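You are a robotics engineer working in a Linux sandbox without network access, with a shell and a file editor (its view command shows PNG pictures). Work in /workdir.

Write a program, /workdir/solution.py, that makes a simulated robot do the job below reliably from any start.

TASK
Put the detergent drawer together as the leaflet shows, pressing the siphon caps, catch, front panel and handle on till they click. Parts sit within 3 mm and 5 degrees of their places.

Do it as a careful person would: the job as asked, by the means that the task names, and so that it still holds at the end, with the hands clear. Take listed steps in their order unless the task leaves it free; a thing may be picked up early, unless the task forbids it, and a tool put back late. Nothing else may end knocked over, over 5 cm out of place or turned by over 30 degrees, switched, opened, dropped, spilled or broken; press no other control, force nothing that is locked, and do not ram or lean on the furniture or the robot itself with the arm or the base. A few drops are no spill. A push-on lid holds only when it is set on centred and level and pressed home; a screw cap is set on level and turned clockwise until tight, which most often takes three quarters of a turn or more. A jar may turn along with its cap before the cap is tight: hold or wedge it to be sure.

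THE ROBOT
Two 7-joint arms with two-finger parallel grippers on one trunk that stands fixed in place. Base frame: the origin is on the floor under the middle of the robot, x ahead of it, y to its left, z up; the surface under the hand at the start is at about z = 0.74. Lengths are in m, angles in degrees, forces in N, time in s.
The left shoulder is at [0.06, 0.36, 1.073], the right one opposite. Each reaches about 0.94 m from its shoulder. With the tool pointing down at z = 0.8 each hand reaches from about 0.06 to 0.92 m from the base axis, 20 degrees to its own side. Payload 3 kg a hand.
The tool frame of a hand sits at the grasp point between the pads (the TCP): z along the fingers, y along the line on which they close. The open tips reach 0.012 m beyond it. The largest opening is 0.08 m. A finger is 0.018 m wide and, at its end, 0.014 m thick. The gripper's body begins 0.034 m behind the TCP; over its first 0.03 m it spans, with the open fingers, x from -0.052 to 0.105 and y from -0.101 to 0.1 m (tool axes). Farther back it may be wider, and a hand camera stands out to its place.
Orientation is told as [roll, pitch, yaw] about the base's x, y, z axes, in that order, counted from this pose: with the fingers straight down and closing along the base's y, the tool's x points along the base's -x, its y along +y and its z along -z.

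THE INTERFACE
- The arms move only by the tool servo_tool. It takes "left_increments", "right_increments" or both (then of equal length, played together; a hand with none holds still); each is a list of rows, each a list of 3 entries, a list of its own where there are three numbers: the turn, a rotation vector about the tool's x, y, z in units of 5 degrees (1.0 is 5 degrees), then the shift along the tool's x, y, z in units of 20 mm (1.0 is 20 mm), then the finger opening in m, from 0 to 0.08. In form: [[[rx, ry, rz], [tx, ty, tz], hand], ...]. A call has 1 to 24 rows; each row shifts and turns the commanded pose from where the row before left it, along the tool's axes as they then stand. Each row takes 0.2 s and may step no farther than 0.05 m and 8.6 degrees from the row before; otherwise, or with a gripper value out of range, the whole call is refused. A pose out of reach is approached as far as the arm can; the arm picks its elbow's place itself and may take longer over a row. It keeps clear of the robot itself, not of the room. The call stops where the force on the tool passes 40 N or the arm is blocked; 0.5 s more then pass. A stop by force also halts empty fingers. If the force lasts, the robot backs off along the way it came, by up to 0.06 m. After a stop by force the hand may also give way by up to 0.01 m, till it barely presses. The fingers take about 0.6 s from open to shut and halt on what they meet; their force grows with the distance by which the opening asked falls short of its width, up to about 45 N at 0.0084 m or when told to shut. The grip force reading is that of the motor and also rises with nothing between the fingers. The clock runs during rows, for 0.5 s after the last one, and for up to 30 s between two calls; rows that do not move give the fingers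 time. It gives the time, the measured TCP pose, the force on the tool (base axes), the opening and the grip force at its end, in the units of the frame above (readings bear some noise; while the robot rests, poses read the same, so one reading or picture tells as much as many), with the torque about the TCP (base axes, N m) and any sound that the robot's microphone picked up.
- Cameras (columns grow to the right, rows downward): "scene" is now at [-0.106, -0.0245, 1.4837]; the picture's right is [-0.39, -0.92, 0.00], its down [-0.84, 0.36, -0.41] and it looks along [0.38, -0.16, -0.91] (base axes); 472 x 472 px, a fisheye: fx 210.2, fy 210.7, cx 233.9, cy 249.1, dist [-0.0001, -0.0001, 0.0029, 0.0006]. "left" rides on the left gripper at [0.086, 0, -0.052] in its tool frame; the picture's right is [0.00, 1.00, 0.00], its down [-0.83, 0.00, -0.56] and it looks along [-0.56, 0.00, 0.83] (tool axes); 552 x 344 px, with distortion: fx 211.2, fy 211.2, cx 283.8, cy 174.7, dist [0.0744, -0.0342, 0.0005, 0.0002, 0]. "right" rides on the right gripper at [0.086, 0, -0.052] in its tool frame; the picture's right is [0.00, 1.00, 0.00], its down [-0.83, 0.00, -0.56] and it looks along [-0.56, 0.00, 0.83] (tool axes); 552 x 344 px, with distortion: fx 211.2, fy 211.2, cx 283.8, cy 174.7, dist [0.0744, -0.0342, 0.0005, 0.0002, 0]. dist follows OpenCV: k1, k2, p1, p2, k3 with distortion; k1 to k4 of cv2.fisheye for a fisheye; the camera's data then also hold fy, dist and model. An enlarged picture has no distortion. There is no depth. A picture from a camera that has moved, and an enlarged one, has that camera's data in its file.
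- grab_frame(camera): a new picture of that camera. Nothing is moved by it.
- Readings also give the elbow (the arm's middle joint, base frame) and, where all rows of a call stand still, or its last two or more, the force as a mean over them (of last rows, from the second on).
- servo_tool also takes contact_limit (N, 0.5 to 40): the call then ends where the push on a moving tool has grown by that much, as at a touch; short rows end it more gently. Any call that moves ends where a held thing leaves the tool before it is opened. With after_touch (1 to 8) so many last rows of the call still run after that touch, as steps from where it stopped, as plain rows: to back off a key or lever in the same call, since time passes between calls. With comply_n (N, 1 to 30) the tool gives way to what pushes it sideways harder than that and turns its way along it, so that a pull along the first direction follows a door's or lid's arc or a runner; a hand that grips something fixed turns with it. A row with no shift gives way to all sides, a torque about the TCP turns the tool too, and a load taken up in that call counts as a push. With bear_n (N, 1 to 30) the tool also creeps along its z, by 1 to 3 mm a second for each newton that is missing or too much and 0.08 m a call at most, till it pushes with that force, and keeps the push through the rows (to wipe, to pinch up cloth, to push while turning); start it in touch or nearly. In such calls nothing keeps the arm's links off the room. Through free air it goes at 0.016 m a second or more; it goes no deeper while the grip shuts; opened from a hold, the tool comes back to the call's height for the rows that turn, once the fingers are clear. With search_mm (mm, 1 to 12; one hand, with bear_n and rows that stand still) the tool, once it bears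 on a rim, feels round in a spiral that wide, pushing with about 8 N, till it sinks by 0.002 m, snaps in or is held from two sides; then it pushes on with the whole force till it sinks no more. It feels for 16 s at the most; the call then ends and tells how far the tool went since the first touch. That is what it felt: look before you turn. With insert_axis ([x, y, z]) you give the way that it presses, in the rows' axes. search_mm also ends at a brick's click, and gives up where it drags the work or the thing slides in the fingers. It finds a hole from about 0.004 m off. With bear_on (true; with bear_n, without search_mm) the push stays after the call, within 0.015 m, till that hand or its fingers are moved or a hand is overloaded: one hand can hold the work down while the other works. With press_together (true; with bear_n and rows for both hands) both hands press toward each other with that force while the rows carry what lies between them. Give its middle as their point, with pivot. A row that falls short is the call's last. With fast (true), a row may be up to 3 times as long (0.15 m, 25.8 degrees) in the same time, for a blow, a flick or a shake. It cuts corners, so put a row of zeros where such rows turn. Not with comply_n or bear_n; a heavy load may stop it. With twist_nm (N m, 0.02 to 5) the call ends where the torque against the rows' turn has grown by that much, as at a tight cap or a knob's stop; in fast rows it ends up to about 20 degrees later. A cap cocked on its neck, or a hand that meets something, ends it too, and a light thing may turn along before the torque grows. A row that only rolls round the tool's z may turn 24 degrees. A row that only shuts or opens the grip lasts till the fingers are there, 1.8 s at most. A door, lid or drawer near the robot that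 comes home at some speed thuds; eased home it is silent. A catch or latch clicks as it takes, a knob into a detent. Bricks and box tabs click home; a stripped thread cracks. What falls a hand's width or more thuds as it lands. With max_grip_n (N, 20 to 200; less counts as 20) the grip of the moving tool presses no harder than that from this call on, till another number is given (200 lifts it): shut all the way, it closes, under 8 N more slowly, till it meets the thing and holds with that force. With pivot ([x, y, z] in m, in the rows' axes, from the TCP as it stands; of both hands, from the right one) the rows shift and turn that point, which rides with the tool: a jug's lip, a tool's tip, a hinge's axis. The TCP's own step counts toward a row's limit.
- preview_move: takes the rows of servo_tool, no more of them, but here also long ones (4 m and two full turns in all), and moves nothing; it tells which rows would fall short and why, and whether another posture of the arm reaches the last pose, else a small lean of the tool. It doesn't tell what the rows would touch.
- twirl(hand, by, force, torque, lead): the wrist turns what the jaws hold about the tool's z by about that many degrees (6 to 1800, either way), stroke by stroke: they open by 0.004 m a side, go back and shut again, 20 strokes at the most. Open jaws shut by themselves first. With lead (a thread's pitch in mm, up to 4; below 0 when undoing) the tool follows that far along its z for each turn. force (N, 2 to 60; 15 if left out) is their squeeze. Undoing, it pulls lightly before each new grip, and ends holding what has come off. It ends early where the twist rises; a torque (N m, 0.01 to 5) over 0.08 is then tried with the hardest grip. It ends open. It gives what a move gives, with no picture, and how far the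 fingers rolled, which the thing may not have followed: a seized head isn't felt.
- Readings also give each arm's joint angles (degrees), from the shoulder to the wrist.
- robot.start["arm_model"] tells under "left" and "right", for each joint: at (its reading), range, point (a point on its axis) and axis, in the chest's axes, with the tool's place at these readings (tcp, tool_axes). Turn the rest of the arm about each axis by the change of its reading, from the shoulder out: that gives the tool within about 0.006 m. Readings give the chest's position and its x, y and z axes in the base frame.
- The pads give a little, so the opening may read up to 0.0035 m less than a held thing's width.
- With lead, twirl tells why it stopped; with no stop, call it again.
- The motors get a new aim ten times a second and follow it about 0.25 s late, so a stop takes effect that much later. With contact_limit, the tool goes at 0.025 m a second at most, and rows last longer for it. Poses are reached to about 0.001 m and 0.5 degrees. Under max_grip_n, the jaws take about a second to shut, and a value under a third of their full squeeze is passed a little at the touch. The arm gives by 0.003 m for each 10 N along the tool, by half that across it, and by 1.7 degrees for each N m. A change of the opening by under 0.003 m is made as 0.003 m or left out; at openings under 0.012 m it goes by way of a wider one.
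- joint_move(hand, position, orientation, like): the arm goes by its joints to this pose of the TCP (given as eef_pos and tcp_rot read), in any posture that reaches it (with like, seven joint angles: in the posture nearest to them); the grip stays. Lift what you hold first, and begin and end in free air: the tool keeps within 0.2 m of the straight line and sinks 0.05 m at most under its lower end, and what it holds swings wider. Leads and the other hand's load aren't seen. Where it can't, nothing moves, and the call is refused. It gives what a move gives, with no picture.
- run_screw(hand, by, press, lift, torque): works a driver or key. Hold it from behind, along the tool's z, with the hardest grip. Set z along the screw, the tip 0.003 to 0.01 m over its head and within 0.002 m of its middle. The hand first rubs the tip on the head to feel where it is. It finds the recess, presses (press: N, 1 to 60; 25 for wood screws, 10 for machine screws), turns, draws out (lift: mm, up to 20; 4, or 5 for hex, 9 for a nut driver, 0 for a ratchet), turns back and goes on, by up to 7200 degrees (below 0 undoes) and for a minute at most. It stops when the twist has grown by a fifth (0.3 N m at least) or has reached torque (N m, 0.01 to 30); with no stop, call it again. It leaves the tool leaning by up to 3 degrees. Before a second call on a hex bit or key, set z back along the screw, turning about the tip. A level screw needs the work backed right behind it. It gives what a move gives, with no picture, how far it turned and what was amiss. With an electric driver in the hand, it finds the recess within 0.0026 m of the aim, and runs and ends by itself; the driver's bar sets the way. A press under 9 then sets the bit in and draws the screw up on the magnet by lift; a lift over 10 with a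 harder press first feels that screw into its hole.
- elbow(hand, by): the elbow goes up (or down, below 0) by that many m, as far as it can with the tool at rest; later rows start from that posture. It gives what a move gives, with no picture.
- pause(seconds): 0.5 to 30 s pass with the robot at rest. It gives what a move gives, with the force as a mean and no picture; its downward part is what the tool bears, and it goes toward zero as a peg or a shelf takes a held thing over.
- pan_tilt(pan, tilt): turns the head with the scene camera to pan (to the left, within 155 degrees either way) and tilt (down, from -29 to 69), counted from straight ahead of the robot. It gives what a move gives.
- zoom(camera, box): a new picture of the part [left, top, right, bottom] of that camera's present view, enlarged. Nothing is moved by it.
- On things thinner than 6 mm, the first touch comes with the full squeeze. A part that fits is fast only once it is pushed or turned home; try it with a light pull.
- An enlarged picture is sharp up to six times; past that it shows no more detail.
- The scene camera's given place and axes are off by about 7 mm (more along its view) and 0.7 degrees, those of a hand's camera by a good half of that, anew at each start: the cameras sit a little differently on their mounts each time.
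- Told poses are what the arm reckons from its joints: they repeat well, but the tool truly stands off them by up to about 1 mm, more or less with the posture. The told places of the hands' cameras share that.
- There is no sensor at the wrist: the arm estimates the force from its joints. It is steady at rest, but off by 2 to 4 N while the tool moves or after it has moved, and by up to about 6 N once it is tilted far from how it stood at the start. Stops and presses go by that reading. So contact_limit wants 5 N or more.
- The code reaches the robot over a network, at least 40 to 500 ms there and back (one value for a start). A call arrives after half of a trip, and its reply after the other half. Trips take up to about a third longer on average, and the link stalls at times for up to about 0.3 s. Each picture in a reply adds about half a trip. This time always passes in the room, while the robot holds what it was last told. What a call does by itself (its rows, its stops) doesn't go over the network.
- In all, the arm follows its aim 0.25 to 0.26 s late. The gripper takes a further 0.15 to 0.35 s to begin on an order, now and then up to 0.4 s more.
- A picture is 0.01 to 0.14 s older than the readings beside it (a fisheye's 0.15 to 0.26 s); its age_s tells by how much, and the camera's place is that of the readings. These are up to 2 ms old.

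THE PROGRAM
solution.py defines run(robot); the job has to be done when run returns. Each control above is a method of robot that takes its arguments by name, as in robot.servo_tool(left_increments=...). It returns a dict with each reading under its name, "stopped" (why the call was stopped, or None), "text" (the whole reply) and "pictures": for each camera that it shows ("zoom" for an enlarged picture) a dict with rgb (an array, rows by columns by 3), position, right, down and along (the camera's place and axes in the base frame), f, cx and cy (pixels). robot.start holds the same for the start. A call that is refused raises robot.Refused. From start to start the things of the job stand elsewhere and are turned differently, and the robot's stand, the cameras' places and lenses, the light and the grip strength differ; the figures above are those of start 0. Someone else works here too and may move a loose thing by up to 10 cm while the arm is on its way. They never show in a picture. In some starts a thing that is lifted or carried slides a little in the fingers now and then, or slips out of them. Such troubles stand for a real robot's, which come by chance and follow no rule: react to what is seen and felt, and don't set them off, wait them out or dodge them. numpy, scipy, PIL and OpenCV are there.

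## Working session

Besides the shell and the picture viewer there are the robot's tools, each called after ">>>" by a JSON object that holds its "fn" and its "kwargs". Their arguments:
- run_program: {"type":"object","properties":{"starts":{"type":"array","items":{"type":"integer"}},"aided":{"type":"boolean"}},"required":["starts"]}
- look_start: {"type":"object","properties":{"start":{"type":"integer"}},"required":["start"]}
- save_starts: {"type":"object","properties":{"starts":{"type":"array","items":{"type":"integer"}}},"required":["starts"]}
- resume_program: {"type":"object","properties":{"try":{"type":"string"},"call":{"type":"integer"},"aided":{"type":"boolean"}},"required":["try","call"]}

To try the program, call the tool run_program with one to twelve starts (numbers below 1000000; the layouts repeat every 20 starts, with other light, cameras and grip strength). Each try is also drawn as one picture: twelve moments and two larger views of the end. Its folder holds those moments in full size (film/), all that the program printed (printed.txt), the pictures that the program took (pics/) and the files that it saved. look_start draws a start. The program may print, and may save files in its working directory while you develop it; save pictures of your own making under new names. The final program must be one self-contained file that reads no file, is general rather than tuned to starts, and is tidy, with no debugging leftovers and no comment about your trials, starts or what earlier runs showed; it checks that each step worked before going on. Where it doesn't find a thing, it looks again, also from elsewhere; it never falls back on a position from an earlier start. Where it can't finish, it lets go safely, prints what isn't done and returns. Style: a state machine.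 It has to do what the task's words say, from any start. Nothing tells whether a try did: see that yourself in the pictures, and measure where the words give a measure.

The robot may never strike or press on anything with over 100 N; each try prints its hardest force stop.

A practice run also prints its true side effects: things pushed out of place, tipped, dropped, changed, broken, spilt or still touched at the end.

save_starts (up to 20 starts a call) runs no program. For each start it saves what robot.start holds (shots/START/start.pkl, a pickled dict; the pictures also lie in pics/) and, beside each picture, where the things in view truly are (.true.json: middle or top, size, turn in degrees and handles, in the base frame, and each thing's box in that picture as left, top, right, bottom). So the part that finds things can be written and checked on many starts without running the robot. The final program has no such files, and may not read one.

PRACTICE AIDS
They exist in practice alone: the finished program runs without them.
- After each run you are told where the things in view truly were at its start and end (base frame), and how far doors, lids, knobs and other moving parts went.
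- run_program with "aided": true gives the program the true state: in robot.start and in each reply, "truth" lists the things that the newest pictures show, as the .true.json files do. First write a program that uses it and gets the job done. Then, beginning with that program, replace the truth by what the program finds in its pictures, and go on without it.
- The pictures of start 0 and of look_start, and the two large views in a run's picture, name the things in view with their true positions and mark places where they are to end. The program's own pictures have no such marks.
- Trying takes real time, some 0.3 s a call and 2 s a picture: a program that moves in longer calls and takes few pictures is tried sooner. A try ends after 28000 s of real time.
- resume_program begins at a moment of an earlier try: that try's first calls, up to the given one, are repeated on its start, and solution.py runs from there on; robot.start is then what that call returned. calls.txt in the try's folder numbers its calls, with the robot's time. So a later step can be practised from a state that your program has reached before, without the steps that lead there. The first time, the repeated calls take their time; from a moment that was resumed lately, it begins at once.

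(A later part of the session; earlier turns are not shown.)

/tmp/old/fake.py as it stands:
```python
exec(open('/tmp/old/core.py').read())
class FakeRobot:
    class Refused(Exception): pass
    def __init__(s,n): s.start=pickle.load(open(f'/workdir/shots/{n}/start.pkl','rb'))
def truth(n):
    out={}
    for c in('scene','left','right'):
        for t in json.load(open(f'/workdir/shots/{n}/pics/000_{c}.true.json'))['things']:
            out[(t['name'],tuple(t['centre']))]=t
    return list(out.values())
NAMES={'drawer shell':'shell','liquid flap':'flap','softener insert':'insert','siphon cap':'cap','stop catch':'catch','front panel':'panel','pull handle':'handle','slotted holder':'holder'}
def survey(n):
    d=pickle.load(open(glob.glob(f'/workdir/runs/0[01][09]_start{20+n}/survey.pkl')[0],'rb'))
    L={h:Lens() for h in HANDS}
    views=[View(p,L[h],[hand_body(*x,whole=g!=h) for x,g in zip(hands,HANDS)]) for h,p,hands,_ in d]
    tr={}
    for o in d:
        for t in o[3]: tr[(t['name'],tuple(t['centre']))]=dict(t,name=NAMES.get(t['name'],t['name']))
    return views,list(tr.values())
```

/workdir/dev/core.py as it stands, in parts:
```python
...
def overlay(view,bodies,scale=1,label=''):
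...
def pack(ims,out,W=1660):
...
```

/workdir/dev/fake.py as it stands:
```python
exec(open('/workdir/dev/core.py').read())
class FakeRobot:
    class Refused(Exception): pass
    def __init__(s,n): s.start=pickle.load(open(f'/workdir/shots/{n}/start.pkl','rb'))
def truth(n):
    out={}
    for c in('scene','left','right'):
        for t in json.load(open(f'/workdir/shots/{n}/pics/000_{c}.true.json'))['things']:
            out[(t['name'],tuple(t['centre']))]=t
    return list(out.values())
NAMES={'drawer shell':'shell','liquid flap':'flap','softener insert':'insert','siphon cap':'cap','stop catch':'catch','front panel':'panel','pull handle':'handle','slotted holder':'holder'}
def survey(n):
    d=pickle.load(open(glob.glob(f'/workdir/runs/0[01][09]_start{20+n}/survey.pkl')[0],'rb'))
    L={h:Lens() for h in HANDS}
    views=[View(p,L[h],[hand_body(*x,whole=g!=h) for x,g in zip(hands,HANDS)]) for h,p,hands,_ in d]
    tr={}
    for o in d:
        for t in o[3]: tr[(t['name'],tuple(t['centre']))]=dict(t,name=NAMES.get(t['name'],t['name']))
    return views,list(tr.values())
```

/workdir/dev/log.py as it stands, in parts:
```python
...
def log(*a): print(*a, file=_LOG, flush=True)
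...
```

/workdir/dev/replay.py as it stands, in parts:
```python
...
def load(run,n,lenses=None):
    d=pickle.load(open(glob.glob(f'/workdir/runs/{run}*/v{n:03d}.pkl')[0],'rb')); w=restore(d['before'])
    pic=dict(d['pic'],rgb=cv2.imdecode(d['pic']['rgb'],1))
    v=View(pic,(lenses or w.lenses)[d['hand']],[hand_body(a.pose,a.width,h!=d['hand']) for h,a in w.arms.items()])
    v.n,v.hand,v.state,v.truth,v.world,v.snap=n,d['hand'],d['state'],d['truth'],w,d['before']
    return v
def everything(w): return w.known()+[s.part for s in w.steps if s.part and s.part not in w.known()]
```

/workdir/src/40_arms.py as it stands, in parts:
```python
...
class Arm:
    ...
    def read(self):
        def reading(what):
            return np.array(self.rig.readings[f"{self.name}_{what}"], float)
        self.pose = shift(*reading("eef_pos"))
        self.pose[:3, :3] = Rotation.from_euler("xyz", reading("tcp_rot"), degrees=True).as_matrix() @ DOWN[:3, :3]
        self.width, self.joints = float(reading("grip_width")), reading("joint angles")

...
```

>>> {"fn": "run_program", "kwargs": {"starts": [68,70,69,65,71,72,74,75,76,77,78,79], "aided": true}}

```text
start 68: the program ran to its end; ended at 584 s after 264 calls; force stops 0; side effects: none; picture: runs/017_start68/film.png
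truly, at the start (base frame, m): drawer shell middle [0.683, -0.242, 0.765], turned -9.0 degrees; long divider middle [0.617, 0.163, 0.781], turned -16.0 degrees; short divider middle [0.549, 0.123, 0.781], turned -106.0 degrees; liquid flap middle [0.58, 0.234, 0.781], turned -106.0 degrees; softener insert middle [0.509, -0.084, 0.77], turned 16.0 degrees; siphon cap middle [0.543, -0.237, 0.749], turned -166.0 degrees; siphon cap middle [0.492, -0.248, 0.756], turned -117.0 degrees; stop catch middle [0.465, -0.408, 0.748], turned -13.0 degrees; front panel middle [0.674, 0.147, 0.788], turned -106.0 degrees; pull handle middle [0.631, -0.45, 0.754], turned 98.0 degrees; slotted holder middle [0.617, 0.163, 0.757], turned -106.0 degrees
truly, at the end (base frame, m): drawer shell middle [0.683, -0.237, 0.765], turned -9.0 degrees; long divider middle [0.695, -0.235, 0.775], turned -9.0 degrees; liquid flap middle [0.651, -0.228, 0.775], turned 172.0 degrees; softener insert middle [0.721, -0.295, 0.774], turned -9.0 degrees; siphon cap middle [0.739, -0.171, 0.764], turned -178.0 degrees; siphon cap middle [0.72, -0.294, 0.764], turned 118.0 degrees; stop catch middle [0.666, -0.121, 0.79], turned -9.0 degrees; front panel middle [0.666, -0.349, 0.78], turned -9.0 degrees; pull handle middle [0.664, -0.361, 0.804], turned -9.0 degrees
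The drawer is put together.

start 70: the program ran to its end; ended at 450 s after 233 calls; force stops 0; side effects: none; picture: runs/017_start70/film.png
truly, at the start (base frame, m): drawer shell middle [0.69, -0.063, 0.765], turned -124.0 degrees; long divider middle [0.615, 0.232, 0.781], turned 20.0 degrees; short divider middle [0.583, 0.16, 0.781], turned -70.0 degrees; liquid flap middle [0.544, 0.268, 0.781], turned -70.0 degrees; softener insert middle [0.731, -0.25, 0.77], turned 84.0 degrees; siphon cap middle [0.617, -0.268, 0.749], turned 70.0 degrees; siphon cap middle [0.547, -0.308, 0.756], turned -121.0 degrees; stop catch middle [0.662, -0.382, 0.755], turned -63.0 degrees; front panel middle [0.67, 0.252, 0.788], turned -70.0 degrees; pull handle middle [0.714, -0.418, 0.754], turned -88.0 degrees; slotted holder middle [0.615, 0.232, 0.757], turned -70.0 degrees
truly, at the end (base frame, m): drawer shell middle [0.696, -0.069, 0.765], turned -123.0 degrees; long divider middle [0.692, -0.081, 0.775], turned 56.0 degrees; short divider middle [0.674, -0.109, 0.775], turned 56.0 degrees; liquid flap middle [0.717, -0.043, 0.775], turned 57.0 degrees; softener insert middle [0.629, -0.079, 0.774], turned -124.0 degrees; siphon cap middle [0.732, -0.148, 0.764], turned -68.0 degrees; siphon cap middle [0.629, -0.079, 0.764], turned -89.0 degrees; stop catch middle [0.808, -0.102, 0.79], turned -123.0 degrees; front panel middle [0.6, -0.007, 0.78], turned -123.0 degrees; pull handle middle [0.591, 0.0, 0.804], turned -123.0 degrees; slotted holder middle [0.615, 0.232, 0.757], turned -70.0 degrees
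The drawer is put together.

start 69: the program ran to its end; ended at 748 s after 314 calls; force stops 0; side effects: none; picture: runs/017_start69/film.png
truly, at the start (base frame, m): drawer shell middle [0.672, -0.108, 0.765], turned -82.0 degrees; long divider middle [0.747, 0.155, 0.781], turned -10.0 degrees; short divider middle [0.683, 0.108, 0.781], turned -100.0 degrees; liquid flap middle [0.702, 0.221, 0.781], turned -100.0 degrees; softener insert middle [0.766, -0.296, 0.77], turned -108.0 degrees; siphon cap middle [0.567, -0.288, 0.749], turned 117.0 degrees; siphon cap middle [0.619, -0.384, 0.749], turned 7.0 degrees; stop catch middle [0.664, -0.497, 0.748], turned 142.0 degrees; front panel middle [0.805, 0.146, 0.788], turned -100.0 degrees; pull handle middle [0.733, -0.474, 0.754], turned 79.0 degrees; slotted holder middle [0.747, 0.155, 0.757], turned -100.0 degrees
truly, at the end (base frame, m): drawer shell middle [0.677, -0.108, 0.765], turned -82.0 degrees; long divider middle [0.682, -0.12, 0.775], turned 98.0 degrees; short divider middle [0.688, -0.153, 0.775], turned -82.0 degrees; liquid flap middle [0.676, -0.075, 0.775], turned -82.0 degrees; softener insert middle [0.634, -0.161, 0.774], turned 98.0 degrees; siphon cap middle [0.756, -0.143, 0.764], turned -26.0 degrees; stop catch middle [0.783, -0.058, 0.79], turned 98.0 degrees; front panel middle [0.564, -0.124, 0.78], turned -82.0 degrees; pull handle middle [0.553, -0.126, 0.804], turned -82.0 degrees
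The drawer is put together.

start 65: the program ran to its end; ended at 567 s after 301 calls; force stops 0; side effects: none; picture: runs/017_start65/film.png
truly, at the start (base frame, m): drawer shell middle [0.528, -0.147, 0.765], turned -123.0 degrees; long divider middle [0.549, 0.148, 0.781], turned -19.0 degrees; short divider middle [0.478, 0.112, 0.781], turned -109.0 degrees; liquid flap middle [0.516, 0.221, 0.781], turned -109.0 degrees; softener insert middle [0.612, -0.352, 0.77], turned -172.0 degrees; siphon cap middle [0.498, -0.354, 0.749], turned -168.0 degrees; siphon cap middle [0.492, -0.426, 0.756], turned -83.0 degrees; stop catch middle [0.404, -0.347, 0.748], turned -75.0 degrees; front panel middle [0.605, 0.129, 0.788], turned -109.0 degrees; pull handle middle [0.62, -0.512, 0.754], turned -29.0 degrees; slotted holder middle [0.549, 0.148, 0.757], turned -109.0 degrees
truly, at the end (base frame, m): drawer shell middle [0.532, -0.146, 0.765], turned -123.0 degrees; long divider middle [0.528, -0.158, 0.775], turned -123.0 degrees; short divider middle [0.51, -0.186, 0.775], turned -123.0 degrees; liquid flap middle [0.553, -0.12, 0.775], turned -123.0 degrees; softener insert middle [0.464, -0.157, 0.774], turned 57.0 degrees; siphon cap middle [0.569, -0.225, 0.764], turned 97.0 degrees; stop catch middle [0.645, -0.178, 0.79], turned 58.0 degrees; front panel middle [0.436, -0.084, 0.78], turned -123.0 degrees; pull handle middle [0.427, -0.078, 0.804], turned -123.0 degrees
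The drawer is put together.

start 71: the program ran to its end; ended at 631 s after 410 calls; force stops 3, the hardest at 44 N; side effects: none; picture: runs/017_start71/film.png
truly, at the start (base frame, m): drawer shell middle [0.745, -0.098, 0.765], turned 65.0 degrees; long divider middle [0.747, 0.168, 0.781], turned -6.0 degrees; short divider middle [0.686, 0.116, 0.781], turned -96.0 degrees; liquid flap middle [0.698, 0.231, 0.781], turned -96.0 degrees; softener insert middle [0.74, -0.274, 0.77], turned -96.0 degrees; siphon cap middle [0.523, -0.258, 0.756], turned -59.0 degrees; siphon cap middle [0.551, -0.2, 0.756], turned -97.0 degrees; stop catch middle [0.509, -0.353, 0.755], turned -84.0 degrees; front panel middle [0.805, 0.162, 0.788], turned -96.0 degrees; pull handle middle [0.756, -0.429, 0.754], turned 12.0 degrees; slotted holder middle [0.747, 0.168, 0.757], turned -96.0 degrees
truly, at the end (base frame, m): drawer shell middle [0.625, -0.075, 0.765], turned -25.0 degrees; long divider middle [0.638, -0.077, 0.775], turned -25.0 degrees; short divider middle [0.668, -0.091, 0.775], turned -25.0 degrees; liquid flap middle [0.597, -0.058, 0.775], turned -24.0 degrees; softener insert middle [0.645, -0.141, 0.774], turned 155.0 degrees; siphon cap middle [0.697, -0.028, 0.764], turned -89.0 degrees; stop catch middle [0.641, 0.041, 0.79], turned -24.0 degrees; front panel middle [0.575, -0.189, 0.778], turned 155.0 degrees; pull handle middle [0.639, -0.389, 0.754], turned -25.0 degrees
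Not done: handle

start 72: the program ran to its end; ended at 568 s after 277 calls; force stops 0; side effects: none; picture: runs/017_start72/film.png
truly, at the start (base frame, m): drawer shell middle [0.567, -0.011, 0.765], turned 106.0 degrees; long divider middle [0.651, 0.261, 0.781], turned 15.0 degrees; short divider middle [0.612, 0.192, 0.781], turned -75.0 degrees; liquid flap middle [0.583, 0.303, 0.781], turned -75.0 degrees; softener insert middle [0.652, -0.202, 0.77], turned 43.0 degrees; siphon cap middle [0.423, -0.172, 0.749], turned 149.0 degrees; siphon cap middle [0.553, -0.237, 0.749], turned -130.0 degrees; stop catch middle [0.444, -0.226, 0.755], turned -56.0 degrees; front panel middle [0.707, 0.276, 0.788], turned -75.0 degrees; pull handle middle [0.757, -0.379, 0.754], turned -114.0 degrees; slotted holder middle [0.651, 0.261, 0.757], turned -75.0 degrees
truly, at the end (base frame, m): drawer shell middle [0.568, -0.01, 0.765], turned 106.0 degrees; long divider middle [0.561, 0.0, 0.775], turned 106.0 degrees; short divider middle [0.552, 0.032, 0.775], turned -74.0 degrees; liquid flap middle [0.573, -0.043, 0.775], turned -74.0 degrees; softener insert middle [0.604, 0.048, 0.774], turned -74.0 degrees; siphon cap middle [0.484, 0.013, 0.764], turned 58.0 degrees; stop catch middle [0.47, -0.075, 0.79], turned -74.0 degrees; front panel middle [0.677, 0.022, 0.78], turned 106.0 degrees; pull handle middle [0.688, 0.025, 0.804], turned 106.0 degrees; slotted holder middle [0.651, 0.261, 0.757], turned -75.0 degrees
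The drawer is put together.

start 74: the program ran to its end; ended at 473 s after 268 calls; force stops 0; side effects: none; picture: runs/017_start74/film.png
truly, at the start (base frame, m): drawer shell middle [0.83, -0.089, 0.765], turned -6.0 degrees; long divider middle [0.668, 0.301, 0.781], turned 19.0 degrees; short divider middle [0.635, 0.229, 0.781], turned -71.0 degrees; liquid flap middle [0.597, 0.337, 0.781], turned -71.0 degrees; softener insert middle [0.655, -0.439, 0.77], turned 99.0 degrees; siphon cap middle [0.613, 0.011, 0.749], turned -128.0 degrees; siphon cap middle [0.607, -0.156, 0.756], turned -122.0 degrees; stop catch middle [0.574, -0.322, 0.755], turned -99.0 degrees; front panel middle [0.723, 0.32, 0.788], turned -71.0 degrees; pull handle middle [0.728, -0.309, 0.754], turned -146.0 degrees; slotted holder middle [0.668, 0.301, 0.757], turned -71.0 degrees
truly, at the end (base frame, m): drawer shell middle [0.735, 0.033, 0.765], turned -5.0 degrees; long divider middle [0.747, 0.035, 0.775], turned -5.0 degrees; short divider middle [0.78, 0.033, 0.775], turned -5.0 degrees; liquid flap middle [0.702, 0.039, 0.775], turned -5.0 degrees; softener insert middle [0.776, -0.022, 0.774], turned 175.0 degrees; siphon cap middle [0.786, 0.102, 0.764], turned 162.0 degrees; stop catch middle [0.71, 0.147, 0.79], turned 175.0 degrees; front panel middle [0.725, -0.081, 0.78], turned -5.0 degrees; pull handle middle [0.724, -0.092, 0.804], turned -5.0 degrees; slotted holder middle [0.668, 0.301, 0.757], turned -71.0 degrees
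The drawer is put together.

start 75: the program ran to its end; ended at 451 s after 227 calls; force stops 0; side effects: none; picture: runs/017_start75/film.png
truly, at the start (base frame, m): drawer shell middle [0.542, 0.057, 0.765], turned -89.0 degrees; long divider middle [0.519, 0.352, 0.781], turned -4.0 degrees; short divider middle [0.461, 0.298, 0.781], turned -94.0 degrees; liquid flap middle [0.469, 0.413, 0.781], turned -94.0 degrees; softener insert middle [0.633, -0.179, 0.77], turned 95.0 degrees; siphon cap middle [0.48, -0.078, 0.756], turned -51.0 degrees; siphon cap middle [0.569, -0.087, 0.756], turned -84.0 degrees; stop catch middle [0.46, -0.169, 0.755], turned -96.0 degrees; front panel middle [0.578, 0.348, 0.788], turned -94.0 degrees; pull handle middle [0.735, -0.155, 0.754], turned -77.0 degrees; slotted holder middle [0.519, 0.352, 0.757], turned -94.0 degrees; leaflet middle [0.916, 0.174, 0.873], turned -91.0 degrees
truly, at the end (base frame, m): drawer shell middle [0.545, 0.056, 0.765], turned -89.0 degrees; long divider middle [0.549, 0.044, 0.775], turned 91.0 degrees; short divider middle [0.55, 0.011, 0.775], turned -89.0 degrees; liquid flap middle [0.548, 0.09, 0.775], turned 91.0 degrees; softener insert middle [0.495, 0.01, 0.774], turned -89.0 degrees; siphon cap middle [0.495, 0.01, 0.764], turned -116.0 degrees; siphon cap middle [0.619, 0.012, 0.764], turned 60.0 degrees; stop catch middle [0.657, 0.093, 0.79], turned -89.0 degrees; front panel middle [0.431, 0.054, 0.78], turned -89.0 degrees; pull handle middle [0.42, 0.054, 0.804], turned -89.0 degrees; slotted holder middle [0.52, 0.352, 0.757], turned -94.0 degrees
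The drawer is put together.

start 76: the program ran to its end; ended at 568 s after 293 calls; force stops 0; side effects: none; picture: runs/017_start76/film.png
truly, at the start (base frame, m): drawer shell middle [0.68, 0.023, 0.765], turned 93.0 degrees; long divider middle [0.622, 0.258, 0.781], turned 2.0 degrees; short divider middle [0.569, 0.199, 0.781], turned -88.0 degrees; liquid flap middle [0.564, 0.314, 0.781], turned -88.0 degrees; softener insert middle [0.785, -0.157, 0.77], turned 172.0 degrees; siphon cap middle [0.644, -0.203, 0.749], turned -94.0 degrees; siphon cap middle [0.603, -0.208, 0.756], turned -69.0 degrees; stop catch middle [0.702, -0.231, 0.755], turned -82.0 degrees; front panel middle [0.68, 0.261, 0.788], turned -88.0 degrees; pull handle middle [0.788, -0.31, 0.754], turned 122.0 degrees; slotted holder middle [0.622, 0.258, 0.757], turned -88.0 degrees
truly, at the end (base frame, m): drawer shell middle [0.656, -0.025, 0.765], turned 153.0 degrees; long divider middle [0.643, -0.022, 0.775], turned 153.0 degrees; short divider middle [0.613, -0.007, 0.775], turned -27.0 degrees; liquid flap middle [0.684, -0.043, 0.775], turned -26.0 degrees; softener insert middle [0.638, 0.041, 0.774], turned 153.0 degrees; siphon cap middle [0.582, -0.07, 0.764], turned 88.0 degrees; stop catch middle [0.637, -0.141, 0.79], turned -26.0 degrees; front panel middle [0.707, 0.077, 0.78], turned 153.0 degrees; pull handle middle [0.712, 0.087, 0.804], turned 153.0 degrees; slotted holder middle [0.621, 0.258, 0.757], turned -88.0 degrees
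The drawer is put together.

start 77: the program ran to its end; ended at 421 s after 182 calls; force stops 0; side effects: none; picture: runs/017_start77/film.png
truly, at the start (base frame, m): drawer shell middle [0.66, -0.031, 0.765], turned 4.0 degrees; long divider middle [0.641, 0.281, 0.781], turned -3.0 degrees; short divider middle [0.582, 0.227, 0.781], turned -93.0 degrees; liquid flap middle [0.589, 0.342, 0.781], turned -93.0 degrees; softener insert middle [0.86, 0.019, 0.77], turned -172.0 degrees; siphon cap middle [0.651, -0.179, 0.756], turned -94.0 degrees; siphon cap middle [0.506, -0.227, 0.756], turned -90.0 degrees; stop catch middle [0.661, -0.235, 0.755], turned -98.0 degrees; front panel middle [0.699, 0.278, 0.788], turned -93.0 degrees; pull handle middle [0.754, -0.261, 0.754], turned 177.0 degrees; slotted holder middle [0.641, 0.281, 0.757], turned -93.0 degrees
truly, at the end (base frame, m): drawer shell middle [0.66, -0.034, 0.765], turned 4.0 degrees; long divider middle [0.671, -0.029, 0.775], turned 4.0 degrees; short divider middle [0.704, -0.027, 0.775], turned 3.0 degrees; liquid flap middle [0.626, -0.032, 0.775], turned 4.0 degrees; softener insert middle [0.888, 0.004, 0.77], turned -140.0 degrees; siphon cap middle [0.7, 0.043, 0.764], turned 145.0 degrees; siphon cap middle [0.708, -0.081, 0.764], turned -49.0 degrees; stop catch middle [0.661, -0.235, 0.755], turned -98.0 degrees; front panel middle [0.7, 0.278, 0.788], turned -93.0 degrees; pull handle middle [0.754, -0.261, 0.754], turned 177.0 degrees; slotted holder middle [0.642, 0.281, 0.757], turned -93.0 degrees
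Not done: insert, catch, panel, handle

start 78: the program ran to its end; ended at 570 s after 304 calls; force stops 0; side effects: none; picture: runs/017_start78/film.png
truly, at the start (base frame, m): drawer shell middle [0.733, 0.023, 0.765], turned -88.0 degrees; long divider middle [0.735, 0.272, 0.781], turned 23.0 degrees; short divider middle [0.707, 0.197, 0.781], turned -67.0 degrees; liquid flap middle [0.661, 0.303, 0.781], turned -67.0 degrees; softener insert middle [0.863, -0.122, 0.77], turned 78.0 degrees; siphon cap middle [0.757, -0.101, 0.749], turned 53.0 degrees; siphon cap middle [0.575, -0.213, 0.756], turned -98.0 degrees; stop catch middle [0.746, -0.175, 0.755], turned -56.0 degrees; front panel middle [0.788, 0.295, 0.788], turned -67.0 degrees; pull handle middle [0.902, -0.293, 0.754], turned -133.0 degrees; slotted holder middle [0.735, 0.272, 0.757], turned -67.0 degrees
truly, at the end (base frame, m): drawer shell middle [0.672, 0.024, 0.765], turned -87.0 degrees; long divider middle [0.675, 0.012, 0.775], turned 93.0 degrees; short divider middle [0.677, -0.021, 0.775], turned -87.0 degrees; liquid flap middle [0.673, 0.057, 0.775], turned -87.0 degrees; softener insert middle [0.624, -0.023, 0.774], turned -87.0 degrees; siphon cap middle [0.747, -0.018, 0.764], turned 107.0 degrees; stop catch middle [0.782, 0.064, 0.79], turned 93.0 degrees; front panel middle [0.558, 0.018, 0.78], turned -87.0 degrees; pull handle middle [0.547, 0.018, 0.804], turned -87.0 degrees
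The drawer is put together.

start 79: the program ran to its end; ended at 633 s after 295 calls; force stops 0; side effects: none; picture: runs/017_start79/film.png
truly, at the start (base frame, m): drawer shell middle [0.557, -0.01, 0.765], turned 2.0 degrees; long divider middle [0.674, 0.263, 0.781], turned -12.0 degrees; short divider middle [0.608, 0.218, 0.781], turned -102.0 degrees; liquid flap middle [0.633, 0.331, 0.781], turned -102.0 degrees; softener insert middle [0.76, -0.195, 0.77], turned -50.0 degrees; siphon cap middle [0.589, -0.21, 0.749], turned 106.0 degrees; siphon cap middle [0.539, -0.165, 0.756], turned -96.0 degrees; stop catch middle [0.68, -0.284, 0.755], turned -119.0 degrees; front panel middle [0.731, 0.25, 0.788], turned -102.0 degrees; pull handle middle [0.619, -0.407, 0.754], turned -103.0 degrees; slotted holder middle [0.674, 0.263, 0.757], turned -102.0 degrees
truly, at the end (base frame, m): drawer shell middle [0.578, -0.029, 0.765], turned -12.0 degrees; long divider middle [0.591, -0.028, 0.775], turned -12.0 degrees; short divider middle [0.623, -0.035, 0.775], turned 167.0 degrees; liquid flap middle [0.547, -0.019, 0.775], turned -12.0 degrees; softener insert middle [0.612, -0.088, 0.774], turned -13.0 degrees; siphon cap middle [0.638, 0.033, 0.764], turned -173.0 degrees; stop catch middle [0.568, 0.088, 0.79], turned 168.0 degrees; front panel middle [0.553, -0.14, 0.78], turned -12.0 degrees; pull handle middle [0.551, -0.151, 0.804], turned -12.0 degrees
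The drawer is put together.
```

```bash
cd /workdir && python3 dev/summ.py 017; grep -h "^    find" runs/017*/log.txt | cut -c1-250
```

```text
017_start65 END t567 calls 301 views 65 cpu 35 real 696 
    | long c0: SURVEY(c0) p<R>aglcAIPok | flap c55:p<L>aglcAIPok | short c75:p<R>aglcAIPok | cap c98:p<R>aglcDp<R>aglcDRokRok | insert c171:p<R>aglcAIPok | catch c191:p<L>ap<L>aglcDRok | panel c247:p<L>aglcAIoU* | handle c278:Rok | None c298:p FIN(c298) 
017_start68 END t584 calls 264 views 58 cpu 23 real 721 
    | long c0: SURVEY(c0) p<R>aglcAIPok | flap c39:p<R>aglcAIPok | short c59:p<R>aglcAIPok | cap c79:p<R>aglcDp<R>aglcDRokRok | insert c150:p<R>aglcAIPok | catch c172:p<R>aglcDRok | panel c212:p<R>aglcAIoU* | handle c243:Rok | None c261:p FIN(c261) 
017_start69 END t747 calls 314 views 68 cpu 28 real 907 
    | long c0: SURVEY(c0) p<L>aglcAIPok | flap c43:p<L>aglcAIPok | short c63:p<R>aglcAIPok | cap c85:p<R>aglcDRokp<R>aglcDp<R>aglcDRok | insert c166:p<R>aglcAIPok | catch c188:p<R>ap<R>aglcDp<R>ap<R>aglcDRok | panel c257:p<L>aglcAIoU* | handle c289:Rok | None c312:p FIN(c312) 
017_start70 END t450 calls 233 views 54 cpu 22 real 569 
    | long c0: SURVEY(c0) p<L>aglcAIPok | flap c38:p<L>aglcAIPok | short c59:p<L>aglcAIPok | cap c78:p<R>aglcDRokRok | insert c137:p<R>aglcAIPok | catch c158:Rok | panel c179:p<L>aglcAIoU* | handle c208:Rok | None c230:p FIN(c230) 
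017_start71 END t631 calls 410 views 109 cpu 36 real 874 
    | long c0: SURVEY(c0) p<L>aglcAIPok | flap c45:p<R>ag SLIDE(c53) p<L>aglcAIPok | short c81:p<L>aglcAIPok | cap c101:RokRok | insert c143:p<R>aglcAIPok | catch c164:Rok | panel c186:p<L>aglcAc DROPPED(c202)  SEARCH(c203) [askew]p<R>aglcAIcAIcAIcAIPoUpU | handle c291:p<R>aglcAIcAIcAIcAIcAIcAIcAIcAIcAIcAIcAIcAIcAIcAI GIVEUP(c403)  PUTDOWN(c403) 
017_start72 END t567 calls 277 views 61 cpu 30 real 718 
    | long c0: SURVEY(c0) p<L>aglcAIPok | flap c38:p<L>aglcAIPok | short c58:p<L>aglcAIPok | cap c78:p<R>aglcDp<L>aglcDLokp<L>aglcDp<L>ap<L>aglcDLok | insert c179:p<R>aglcAIPok | catch c199:Rok | panel c219:p<L>aglcAIoU* | handle c253:Rok | None c274:p FIN(c274) 
017_start74 END t473 calls 268 views 63 cpu 26 real 611 
    | long c0: SURVEY(c0) p<R>ag SLIDE(c22) p<L>aglcAcAIPok | flap c49:p<L>aglcAIPok | short c69:p<L>aglcAIPok | cap c89:p<L>ap<L>aglcDp<L>aglcDLokRok | insert c162:p<R>aglcAIPok | catch c182:p<R>aRok | panel c209:p<L>aglcAIoU* | handle c243:Rok | None c264:p FIN(c264) 
017_start75 END t451 calls 227 views 53 cpu 22 real 559 
    | long c0: SURVEY(c0) p<L>aglcAIPok | flap c41:p<L>aglcAIPok | short c62:p<L>aglcAIPok | cap c83:RokRok | insert c127:p<R>aglcAIPok | catch c150:p<R>aRok | panel c173:p<L>aglcAIoU* | handle c200:Rok | None c223:p FIN(c223) 
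017_start76 END t568 calls 293 views 68 cpu 26 real 722 
    | long c0: SURVEY(c0) p<L>aglcAIPok | flap c39:p<L>aglcAIPok | short c59:p<L>aglcAIPok | cap c81:p<R>aglcDp<R>aglcDRokRok | insert c154:p<R>aglcAIcAIcAIcAIPok | catch c201:p<R>aRok | panel c222:p<L>ag SLIDE(c229) p<L>aglcAIoU* | handle c266:Rok | None c290:p FIN(c290) 
017_start77 END t421 calls 182 views 59 cpu 100 real 552 
    | long c0: SURVEY(c0) p<L>aglcAIPok | flap c39:p<L>aglcAIPok | short c57:p<L>aglcAIPok | cap c77:RokRok | insert c119:p<R>agap[no plan] SURVEY(c131) p[no plan] SURVEY(c140) p[no plan] SURVEY(c148) p[no plan] SURVEY(c156) p[no plan] SURVEY(c164) p[no plan] SURVEY(c172) p[no plan] GIVEUP(c180) 
017_start78 END t570 calls 304 views 68 cpu 61 real 717 
    | long c0: SURVEY(c0) p<L>aglcAIPok | flap c38:p<L>aglcAIPok | short c58:p<L>aglcAIPok | cap c80:p<L>ag SLIDE(c86) p<R>ap[no plan] SURVEY(c95) p<R>aglcDRokRok | insert c160:p<R>ap<R>aglcDp<R>aglcAIPok | catch c199:p<R>aglcDLok | panel c236:p<L>aglcAIoU* | handle c265:p<R>aglcDRok | None c301:p FIN(c301) 
017_start79 END t633 calls 295 views 62 cpu 27 real 785 
    | long c0: SURVEY(c0) p<L>aglcAIPok | flap c42:p<L>aglcAIPok | short c62:p<L>aglcAIPok | cap c81:p<R>aglcDp<L>agap<R>ag SLIDE(c116) p<L>aglcDp<L>aglcDLokRok | insert c194:p<R>aglcAIPok | catch c213:Rok | panel c235:p<L>aglcAIoU* | handle c270:Rok | None c292:p FIN(c292) 
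    find panel [50, 51, 52, 53] [ 575. -183.  760.] ('[573.1 -186.9 744.3 | 0.3 0.0 155.3]', array([ 572., -190.,  782.]), 'tilt 0') truth [([0.575, -0.183, 0.781], -25.0, 0)]
```

```bash
cd /workdir && sed -n '/^PLAN panel/,/^PLAN handle/p' runs/017_start71/log.txt | cut -c1-210 | head -120
```

```text
PLAN panel c186 t348 v45
    move left panel seat pick [800.0 163.9 803.8 | 179.6 -0.2 84.2] w7 cost 0.9 early 11
APPROACH panel c186 t348 v45
    fit holder [46] 0.82 [0.6 -1.3 -0.2 | 0.0 0.0 -0.4]
    fit panel [46] 0.75 [0.8 0.2 0.0 | -0.3 -0.4 -0.0]
GRASP panel c190 t356 v46
    c193 l servo {'contact_limit': 8} z63.5 F [-0.4 -0.6  2.2] w19.4 
LIFT panel c194 t361 v46
CARRY panel c195 t363 v46
ALIGN panel c196 t367 v46
    fit shell [47] 0.65 [-2.3 0.9 -0.3 | 0.0 0.0 -0.0]
    posture off right 39 [  25.8    0.8  -39.   139.7   18.7   41.8 -107.6]
    fit shell [49] 0.42 [0.1 -1.5 0.9 | -0.1 0.0 0.0]
    fit panel [48, 49] 0.24 [-0.4 -0.2 -5.5 | -0.6 0.2 -0.2]
    fit panel [48, 49] 0.54 [-0.7 1.6 -11.4 | 0.9 0.5 0.1]
    fit panel [48, 49] 0.54 [-0.7 1.6 -11.4 | 0.9 0.5 0.1]
    in hand [0.0 1.0 10.9 | -1.1 0.5 0.3] shell [622.9 -75.4 740.0 | -0.0 0.1 -25.0]
CARRY panel c201 t372 v49
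    c202 l servo {} z138.4 F [ 0.2 -0.1 -1.5] w0.0 stopped in row 1 : the held thing left the tool; the commanded pose is now the measured one
DROPPED panel c202 t373 v49
SEARCH panel c203 t374 v49
    posture off left 46 [ 24.9 -37.3 -43.2 148.2 -27.5  63.6   1.2]
    posture off right 35 [ 53.5  17.4 -35.2 129.3  58.   37.4  72.7]
    find panel [50, 51, 52, 53] [ 575. -183.  760.] ('[573.1 -186.9 744.3 | 0.3 0.0 155.3]', array([ 572., -190.,  782.]), 'tilt 0') truth [([0.575, -0.183, 0.781], -25.0, 0)]
    ! askew
PLAN panel c217 t402 v53
    move right panel seat pick [620.4 -208.3 816.8 | 179.7 -0.0 -24.7] w7 cost 1.1 early 0
APPROACH panel c217 t402 v53
    fit panel [54] 0.64 [0.3 -0.5 -0.0 | -0.4 -0.3 -0.1]
GRASP panel c219 t409 v54
    c222 r servo {'contact_limit': 8} z76.5 F [-0.1  1.7  0.3] w19.2 
LIFT panel c223 t415 v54
CARRY panel c224 t417 v54
ALIGN panel c226 t424 v54
    fit shell [55] 0.50 [0.3 0.5 -0.2 | 0.0 -0.0 0.1]
    fit shell [57] 0.71 [-0.8 1.1 0.7 | -0.0 0.0 0.0]
    fit panel [56, 57] 0.39 [0.3 -0.4 -0.1 | -0.2 0.4 -0.0]
    fit panel [56, 57] 0.39 [0.3 -0.4 -0.1 | -0.2 0.4 -0.0]
    fit panel [56, 57] 0.39 [0.3 -0.4 -0.1 | -0.2 0.4 -0.0]
    in hand [-0.7 -0.1 -0.2 | 0.1 0.3 0.0] shell [624.4 -76.6 739.7 | 0.0 -0.1 -24.6]
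INSERT panel c230 t429 v57
    home 1 [0.5 0.5 -0.2 | 0.1 0.1 -0.2]
    c232 r servo {'contact_limit': 8} z126.6 F [-0.4  3.1 -1.9] w6.3 
    c233 r servo {'contact_limit': 8} z119.4 F [ 0.3  0.3 -1.7] w6.3 
    c234 r servo {'contact_limit': 8} z119.3 F [-0.2  0.5 -1.3] w6.3 
    c235 r servo {'contact_limit': 8} z119.5 F [-0.4  0.1 -1.4] w6.3 
    c236 r servo {'contact_limit': 8} z117.2 F [ 0.   0.7 -0.1] w6.3 stopped in row 3 : 
    c237 r servo {'contact_limit': 8} z117.2 F [-0.4  0.9  0. ] w6.3 stopped in row 3 : 
    part at [-0.2 1.8 55.4 | -0.1 0.1 0.2]
CARRY panel c238 t439 v57
ALIGN panel c239 t440 v57
    fit shell [58] 0.48 [0.0 -0.4 0.1 | 0.0 -0.0 -0.0]
    fit shell [60] 0.71 [-0.9 1.3 0.4 | 0.0 0.1 0.0]
    fit panel [59, 60] 0.39 [0.0 -0.0 0.3 | -0.4 0.0 -0.0]
    fit panel [59, 60] 0.39 [0.0 0.0 0.3 | -0.3 0.1 -0.0]
    fit panel [59, 60] 0.39 [0.0 0.0 0.3 | -0.3 0.1 -0.0]
    in hand [-0.8 0.2 -0.3 | 0.3 0.3 0.0] shell [624.5 -76.8 740.0 | 0.1 -0.0 -24.6]
INSERT panel c242 t440 v60
    home 1 [0.5 0.5 0.4 | 0.4 0.1 -0.2]
    c244 r servo {'contact_limit': 8} z126.2 F [-1.7  1.5 -1.1] w6.3 
    c245 r servo {'contact_limit': 8} z119.6 F [-1.9  1.8  0.3] w6.3 
    c246 r servo {'contact_limit': 8} z119.0 F [-2.   2.1 -0.6] w6.3 
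    c247 r servo {'contact_limit': 8} z118.9 F [-2.   2.2 -0.5] w6.3 
    c248 r servo {'contact_limit': 8} z117.1 F [-2.   1.6  0.2] w6.3 stopped in row 3 : 
    c249 r servo {'contact_limit': 8} z117.1 F [-1.5  1.2 -0.2] w6.3 stopped in row 3 : 
    part at [-0.3 1.7 55.7 | -0.3 -0.0 -0.1]
CARRY panel c250 t450 v60
ALIGN panel c251 t451 v60
    fit shell [61] 0.48 [-0.0 0.2 -0.0 | 0.0 -0.0 0.0]
    fit shell [63] 0.71 [-1.0 0.8 0.5 | -0.0 0.1 -0.0]
    fit panel [62, 63] 0.39 [0.1 0.2 0.0 | -0.0 0.0 -0.1]
    fit panel [62, 63] 0.39 [0.1 0.2 0.0 | -0.0 0.0 -0.1]
    fit panel [62, 63] 0.39 [0.1 0.2 0.0 | -0.0 0.0 -0.1]
    in hand [-1.0 0.5 -0.1 | 0.2 0.3 0.1] shell [624.7 -76.5 739.8 | 0.0 -0.1 -24.6]
INSERT panel c254 t451 v63
    home 1 [0.7 0.3 -0.3 | 0.1 -0.0 0.2]
    c256 r servo {'contact_limit': 8} z125.7 F [-1.6  1.3 -0.8] w6.3 
    c257 r servo {'contact_limit': 8} z118.8 F [-1.4  1.7 -0.8] w6.3 
    c258 r servo {'contact_limit': 8} z118.5 F [-1.4  0.8 -1.7] w6.3 
    c259 r servo {'contact_limit': 8} z118.5 F [-1.4  0.6 -1.8] w6.3 
    c260 r servo {'contact_limit': 8} z117.2 F [-2.   1.  -1.2] w6.3 stopped in row 3 : 
    c261 r servo {'contact_limit': 8} z117.1 F [-2.   1.  -0.7] w6.3 stopped in row 3 : 
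    part at [1.0 2.4 56.1 | -0.1 -0.0 -0.2]
CARRY panel c262 t462 v63
ALIGN panel c263 t462 v63
    fit shell [64] 0.51 [-0.2 -0.4 0.0 | 0.0 -0.0 -0.0]
    fit shell [66] 0.71 [-0.8 1.1 0.5 | -0.0 0.1 -0.0]
    fit panel [65, 66] 0.39 [-0.4 -0.8 0.1 | -0.4 0.1 -0.0]
    fit panel [65, 66] 0.39 [-0.4 -0.8 0.1 | -0.4 0.1 -0.0]
    fit panel [65, 66] 0.39 [-0.4 -0.8 0.1 | -0.4 0.1 -0.0]
    in hand [-0.6 0.1 -0.1 | 0.4 0.3 0.0] shell [624.5 -76.7 739.9 | 0.0 -0.0 -24.6]
INSERT panel c266 t462 v66
    home 1 [0.1 0.8 -0.4 | 0.3 -0.0 0.1]
    c268 r servo {'contact_limit': 8} z126.4 F [-0.9  1.5 -0.4] w6.3 
    c269 r servo {'contact_limit': 8} z119.5 F [-0.4  1.4  0.1] w6.3 
    c270 r servo {'contact_limit': 8} z119.2 F [-0.3  0.5 -1.2] w6.3 
    c271 r servo {'contact_limit': 8} z119.3 F [-0.7  0.9 -1.3] w6.3 
    c272 r servo {'contact_limit': 8} z112.7 F [ 0.9  1.6 -1.4] w6.3 
    c273 r servo {'contact_limit': 8} z76.7 F [-0.3  1.6  2.3] w6.3 stopped in row 17 : 
    part at [-0.5 0.4 2.5 | -0.3 -0.0 -0.1]
PRESS panel c273 t474 v66
    c274 r servo {'contact_limit': 20} z72.9 F [-1.  2.  1.] w6.5 stopped in row 8 : the force on the tool passed its limit at 43 N ; the commanded pose is now the measured one
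    c275 r servo {'contact_limit': 31} z72.8 F [-3.   1.2  6.6] w6.5 stopped in row 10 : 
    part at [0.9 1.8 -1.1 | -0.4 -0.3 -0.2]
LET_GO panel c275 t479 v66
PUSH panel c277 t482 v66
    c280 r servo {'contact_limit': 8} z66.1 F [-1.7  0.7  0.1] w0.0 stopped in row 23 : 
    c281 r servo {'contact_limit': 20} z66.1 F [-0.7  2.1 -0.1] w0.0 stopped in row 6 : 
    c282 r servo {'contact_limit': 31} z66.0 F [-0.9  0.9  2.2] w0.0 stopped in row 12 : 
    c283 r servo {'contact_limit': 38} z66.1 F [-1.7  0.8  2.8] w0.2 stopped in row 13 : the force on the tool passed its limit at 44 N ; the commanded pose is now the measured one
PLAN panel c284 t500 v66
PUSH panel c284 t500 v66
    c287 r servo {'contact_limit': 8} z66.4 F [-2.3  2.7  0.6] w0.0 stopped in row 23 : 
    c288 r servo {'contact_limit': 20} z66.1 F [-1.1  2.7  1.6] w0.0 stopped in row 8 : 
    c289 r servo {'contact_limit': 31} z66.4 F [-2.2  2.1  6.1] w0.0 stopped in row 11 : 
    c290 r servo {'contact_limit': 38} z66.1 F [-0.9  0.4  3.4] w0.0 stopped in row 13 : the force on the tool passed its limit at 43 N ; the commanded pose is now the measured one
PLAN handle c291 t517 v66
```

```bash
cd /workdir && sed -n '/^PLAN insert/,/^SURVEY/p' runs/017_start77/log.txt | cut -c1-250 | head -40; echo; sed -n '/^PLAN cap c81/,/^SLIDE/p' runs/017_start79/log.txt | cut -c1-220 | grep -v "fit cap" | head -50
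```

```text
PLAN insert c119 t220 v33
    move right insert [640.0 -420.0 740.0 | 0.0 0.0 60.0] pick [858.1 17.3 800.3 | 180.0 -37.5 10.0] w38 cost 6.2 early 0
APPROACH insert c119 t220 v33
    fit insert [34] 0.66 [-2.3 -0.6 0.3 | 0.0 0.0 -2.1]
    fit insert [34] 0.13 [-0.1 7.2 -5.5 | 2.2 -0.0 -0.1]
    fit insert [34] 0.19 [-0.1 -6.1 -3.4 | -8.3 0.0 0.2]
    fit insert [34] 0.19 [-0.1 6.6 -4.6 | 7.6 0.0 -0.2]
    fit insert [34] 0.66 [-0.5 1.5 0.3 | 0.0 0.0 -2.1]
GRASP insert c123 t232 v34
    c126 r servo {'contact_limit': 8} z60.8 F [-0.2  1.4 -3. ] w49.9 
APPROACH insert c129 t242 v34
    fit insert [35] 0.75 [-0.5 1.2 0.2 | -0.0 0.0 -0.2]
    fit insert [35] 0.15 [-0.1 -5.5 -3.0 | -4.8 0.0 0.1]
    fit insert [35] 0.16 [-0.1 4.3 -2.5 | 5.0 0.0 -0.1]
    fit insert [35] 0.17 [-0.1 -3.6 -3.0 | -4.9 0.0 0.1]
    fit insert [35] 0.08 [9.2 1.0 -0.0 | -0.0 0.0 0.4]
PLAN insert c131 t243 v35
    ! no plan
    cpu 7
SURVEY insert c131 t243 v35
PLAN insert c140 t267 v39
    ! no plan
    cpu 8
SURVEY insert c140 t267 v39
PLAN insert c148 t294 v43
    ! no plan
    cpu 8
SURVEY insert c148 t294 v43
PLAN insert c156 t321 v47
    ! no plan
    cpu 7
SURVEY insert c156 t321 v47
PLAN insert c164 t347 v51
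    ! no plan
    cpu 7
SURVEY insert c164 t347 v51
PLAN insert c172 t374 v55
    ! no plan
    cpu 8
SURVEY insert c172 t374 v55

PLAN cap c81 t178 v23
    move right cap [520.0 150.0 740.0 | 0.0 0.0 60.0] pick [592.6 -223.1 757.5 | 180.0 32.5 -75.0] w21 cost 7.6 early 0
APPROACH cap c81 t178 v23
GRASP cap c83 t182 v24
    c86 r servo {'contact_limit': 8} z17.3 F [0.4 0.3 2.3] w33.3 
LIFT cap c87 t190 v24
CARRY cap c88 t192 v24
SET_DOWN cap c91 t202 v24
    c94 r servo {'contact_limit': 6} z30.6 F [ 0.8 -3.1  1.1] w19.5 
PLAN cap c96 t211 v25
    move left cap seat pick [520.0 150.0 773.0 | 180.0 0.0 -0.0] w21 cost 0.0 early 0
APPROACH cap c96 t211 v25
    posture off right 53 [ 31.3 -40.6 -48.1 147.2 -31.9  66.7   5.1]
GRASP cap c102 t227 v26
    c105 l servo {'contact_limit': 8} z32.8 F [-0.6  0.1  1.9] w32.7 
APPROACH cap c108 t239 v26
PLAN cap c110 t240 v27
    move right None [576.7 -26.4 740.3 | -0.0 0.0 -12.6] pick [481.5 -89.5 788.8 | 180.0 -0.0 -87.6] w3 cost 0.0 early 0
APPROACH cap c110 t240 v27
    fit shell [28] 0.49 [0.1 -0.7 0.4 | 0.0 -0.0 0.1]
GRASP cap c112 t248 v28
    c115 r servo {'contact_limit': 8} z48.4 F [ 0.  -0.6  0.2] w14.7 
SLIDE cap c116 t256 v28
```

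```bash
cd /workdir && python3 - <<'E'
import glob,re
import numpy as np
for f in sorted(glob.glob('runs/01[2-7]*/log.txt')):
    cur=None; last=None
    for l in open(f):
        m=re.match(r'([A-Z_]+) (.*?) c(\d+)',l)
        if m: cur=m
        if 'in hand' in l or (cur and cur[1]=='SET_DOWN' and l.startswith('    fit')):
            v=np.array([float(x) for x in re.findall(r'-?\d+\.\d',l[l.rindex('[',0,l.index('|')):].split(']')[0])])
            if (np.abs(v[:3]).max()>2.5 or np.abs(v[3:]).max()>4) and last!=cur[2]: print(f.split('/')[1],cur[0],l.strip()[:70]); last=cur[2]
E
cat > /tmp/a.py <<'E'
exec(open('/workdir/dev/replay.py').read())
ims=[]
for n in (50,51,52,53):
    v=load('017_start71',n); ims.append(v.rgb)
for run,n in (('017_start77',34),('017_start77',35),('017_start79',26),('017_start79',27)):
    v=load(run,n); ims.append(overlay(v,everything(v.world))); print([(t['name'],t['centre'],t['yaw'],t['tilt']) for t in v.truth if 'cap' in t['name'] or 'insert' in t['name']])
pack(ims,'/tmp/o.png')
E
python3 /tmp/a.py
```

```text
012_start1 ALIGN flap c73 in hand [2.8 -0.3 -1.0 | 0.3 -1.3 0.3] shell [551.7 -45.6 738.2 | 0.1 
014_start41 ALIGN long divider c30 in hand [2.9 -0.8 -0.3 | -0.8 -0.3 -0.3] shell [548.4 -47.1 740.3 | -0
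015_start42 ALIGN flap c49 in hand [-2.3 -0.6 4.5 | -0.7 0.6 0.0] shell [618.7 10.5 740.5 | -0.0 
015_start42 SET_DOWN catch c217 fit catch [52] 0.58 [-0.1 -4.2 -4.7 | 0.8 -0.1 -0.1]
015_start46 SET_DOWN cap c123 fit cap [32] 0.53 [-0.1 -0.5 -2.8 | -0.2 -0.0 -0.0]
016_start64 ALIGN flap c50 in hand [0.4 0.1 10.9 | -0.2 0.1 -0.1] shell [615.7 -78.5 740.6 | -0.1
016_start67 SET_DOWN cap c92 fit cap [25] 0.47 [0.0 0.8 -3.2 | 1.0 0.3 0.0]
016_start68 SET_DOWN catch c191 fit catch [45] 0.57 [-0.2 -0.9 -2.8 | -2.6 -0.0 -0.0]
016_start69 ALIGN insert c186 in hand [-0.3 0.0 5.2 | 0.1 -0.4 -0.2] shell [675.8 -107.7 740.3 | 0.0
016_start73 ALIGN long divider c29 in hand [8.3 0.4 -0.6 | 0.2 0.0 -0.0] shell [551.5 -50.0 740.0 | -0.2 
016_start73 SET_DOWN catch c164 fit catch [43] 0.49 [-0.5 -2.2 -0.5 | -4.6 -0.1 -0.1]
017_start65 ALIGN insert c178 in hand [0.6 0.2 5.8 | -0.2 -0.5 -0.4] shell [531.4 -147.0 739.9 | 0.0
017_start65 ALIGN catch c236 in hand [0.5 0.1 3.8 | -0.0 -0.9 0.6] shell [531.5 -146.7 739.8 | -0.0
017_start68 SET_DOWN cap c88 fit cap [25] 0.50 [0.3 -5.3 6.2 | -5.3 0.1 0.0]
017_start68 SET_DOWN catch c184 fit catch [44] 0.49 [-0.1 -0.2 -0.9 | 9.4 0.1 -0.0]
017_start69 ALIGN long divider c32 in hand [2.8 0.6 -0.9 | -0.6 -0.2 -0.1] shell [673.7 -107.8 740.5 | -0
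017_start69 SET_DOWN cap c95 fit cap [25] 0.43 [0.6 -10.4 -2.2 | 8.1 -0.2 0.1]
017_start69 SET_DOWN catch c232 fit catch [54] 0.52 [-0.0 -1.4 -3.1 | -4.4 -0.0 0.0]
017_start70 ALIGN insert c147 in hand [-0.2 -0.4 -2.6 | -0.3 -0.1 -0.3] shell [695.4 -68.1 740.5 | 0
017_start71 ALIGN short divider c89 in hand [-0.7 0.4 4.1 | -0.1 0.6 0.1] shell [622.5 -75.5 740.3 | -0.0 
017_start71 ALIGN panel c196 in hand [0.0 1.0 10.9 | -1.1 0.5 0.3] shell [622.9 -75.4 740.0 | -0.0 
017_start72 SET_DOWN cap c86 fit cap [25] 0.49 [0.7 0.1 0.4 | 4.3 -0.3 -0.0]
017_start74 ALIGN long divider c34 in hand [1.2 -1.0 9.5 | -0.3 0.4 -0.0] shell [729.8 36.3 741.3 | 0.1 -
017_start74 SET_DOWN cap c101 fit cap [31] 0.26 [6.5 -9.8 0.1 | -0.0 0.1 12.3]
017_start76 ALIGN flap c47 in hand [1.2 0.0 -2.6 | 0.8 -0.7 1.1] shell [676.9 20.8 740.7 | 0.0 -0
017_start76 SET_DOWN cap c104 fit cap [27] 0.38 [1.1 -11.9 0.4 | -3.5 -0.5 0.2]
017_start76 ALIGN insert c173 in hand [0.3 0.5 -3.1 | 0.0 -1.8 0.1] shell [688.8 28.4 740.2 | 0.0 -0
017_start78 SET_DOWN cap c113 fit cap [32] 0.69 [-0.1 4.6 -1.5 | 7.4 -0.0 -0.0]
017_start79 SET_DOWN cap c128 fit cap [31] 0.45 [-2.7 -0.1 0.2 | 0.0 -0.0 1.8]
[('softener insert', [0.86, 0.019, 0.77], -172.0, 0), ('siphon cap', [0.7, 0.043, 0.764], 145.0, 0), ('siphon cap', [0.708, -0.081, 0.764], -49.0, 0)]
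[('softener insert', [0.888, 0.004, 0.77], -140.0, 0), ('siphon cap', [0.7, 0.043, 0.764], 145.0, 0), ('siphon cap', [0.708, -0.081, 0.764], -49.0, 0)]
[('softener insert', [0.76, -0.195, 0.77], -50.0, 0), ('siphon cap', [0.521, 0.151, 0.756], 149.0, 0), ('siphon cap', [0.539, -0.165, 0.756], -96.0, 0)]
[('softener insert', [0.76, -0.195, 0.77], -50.0, 0), ('siphon cap', [0.585, 0.125, 0.749], 87.0, 85), ('siphon cap', [0.539, -0.165, 0.756], -96.0, 0)]
```

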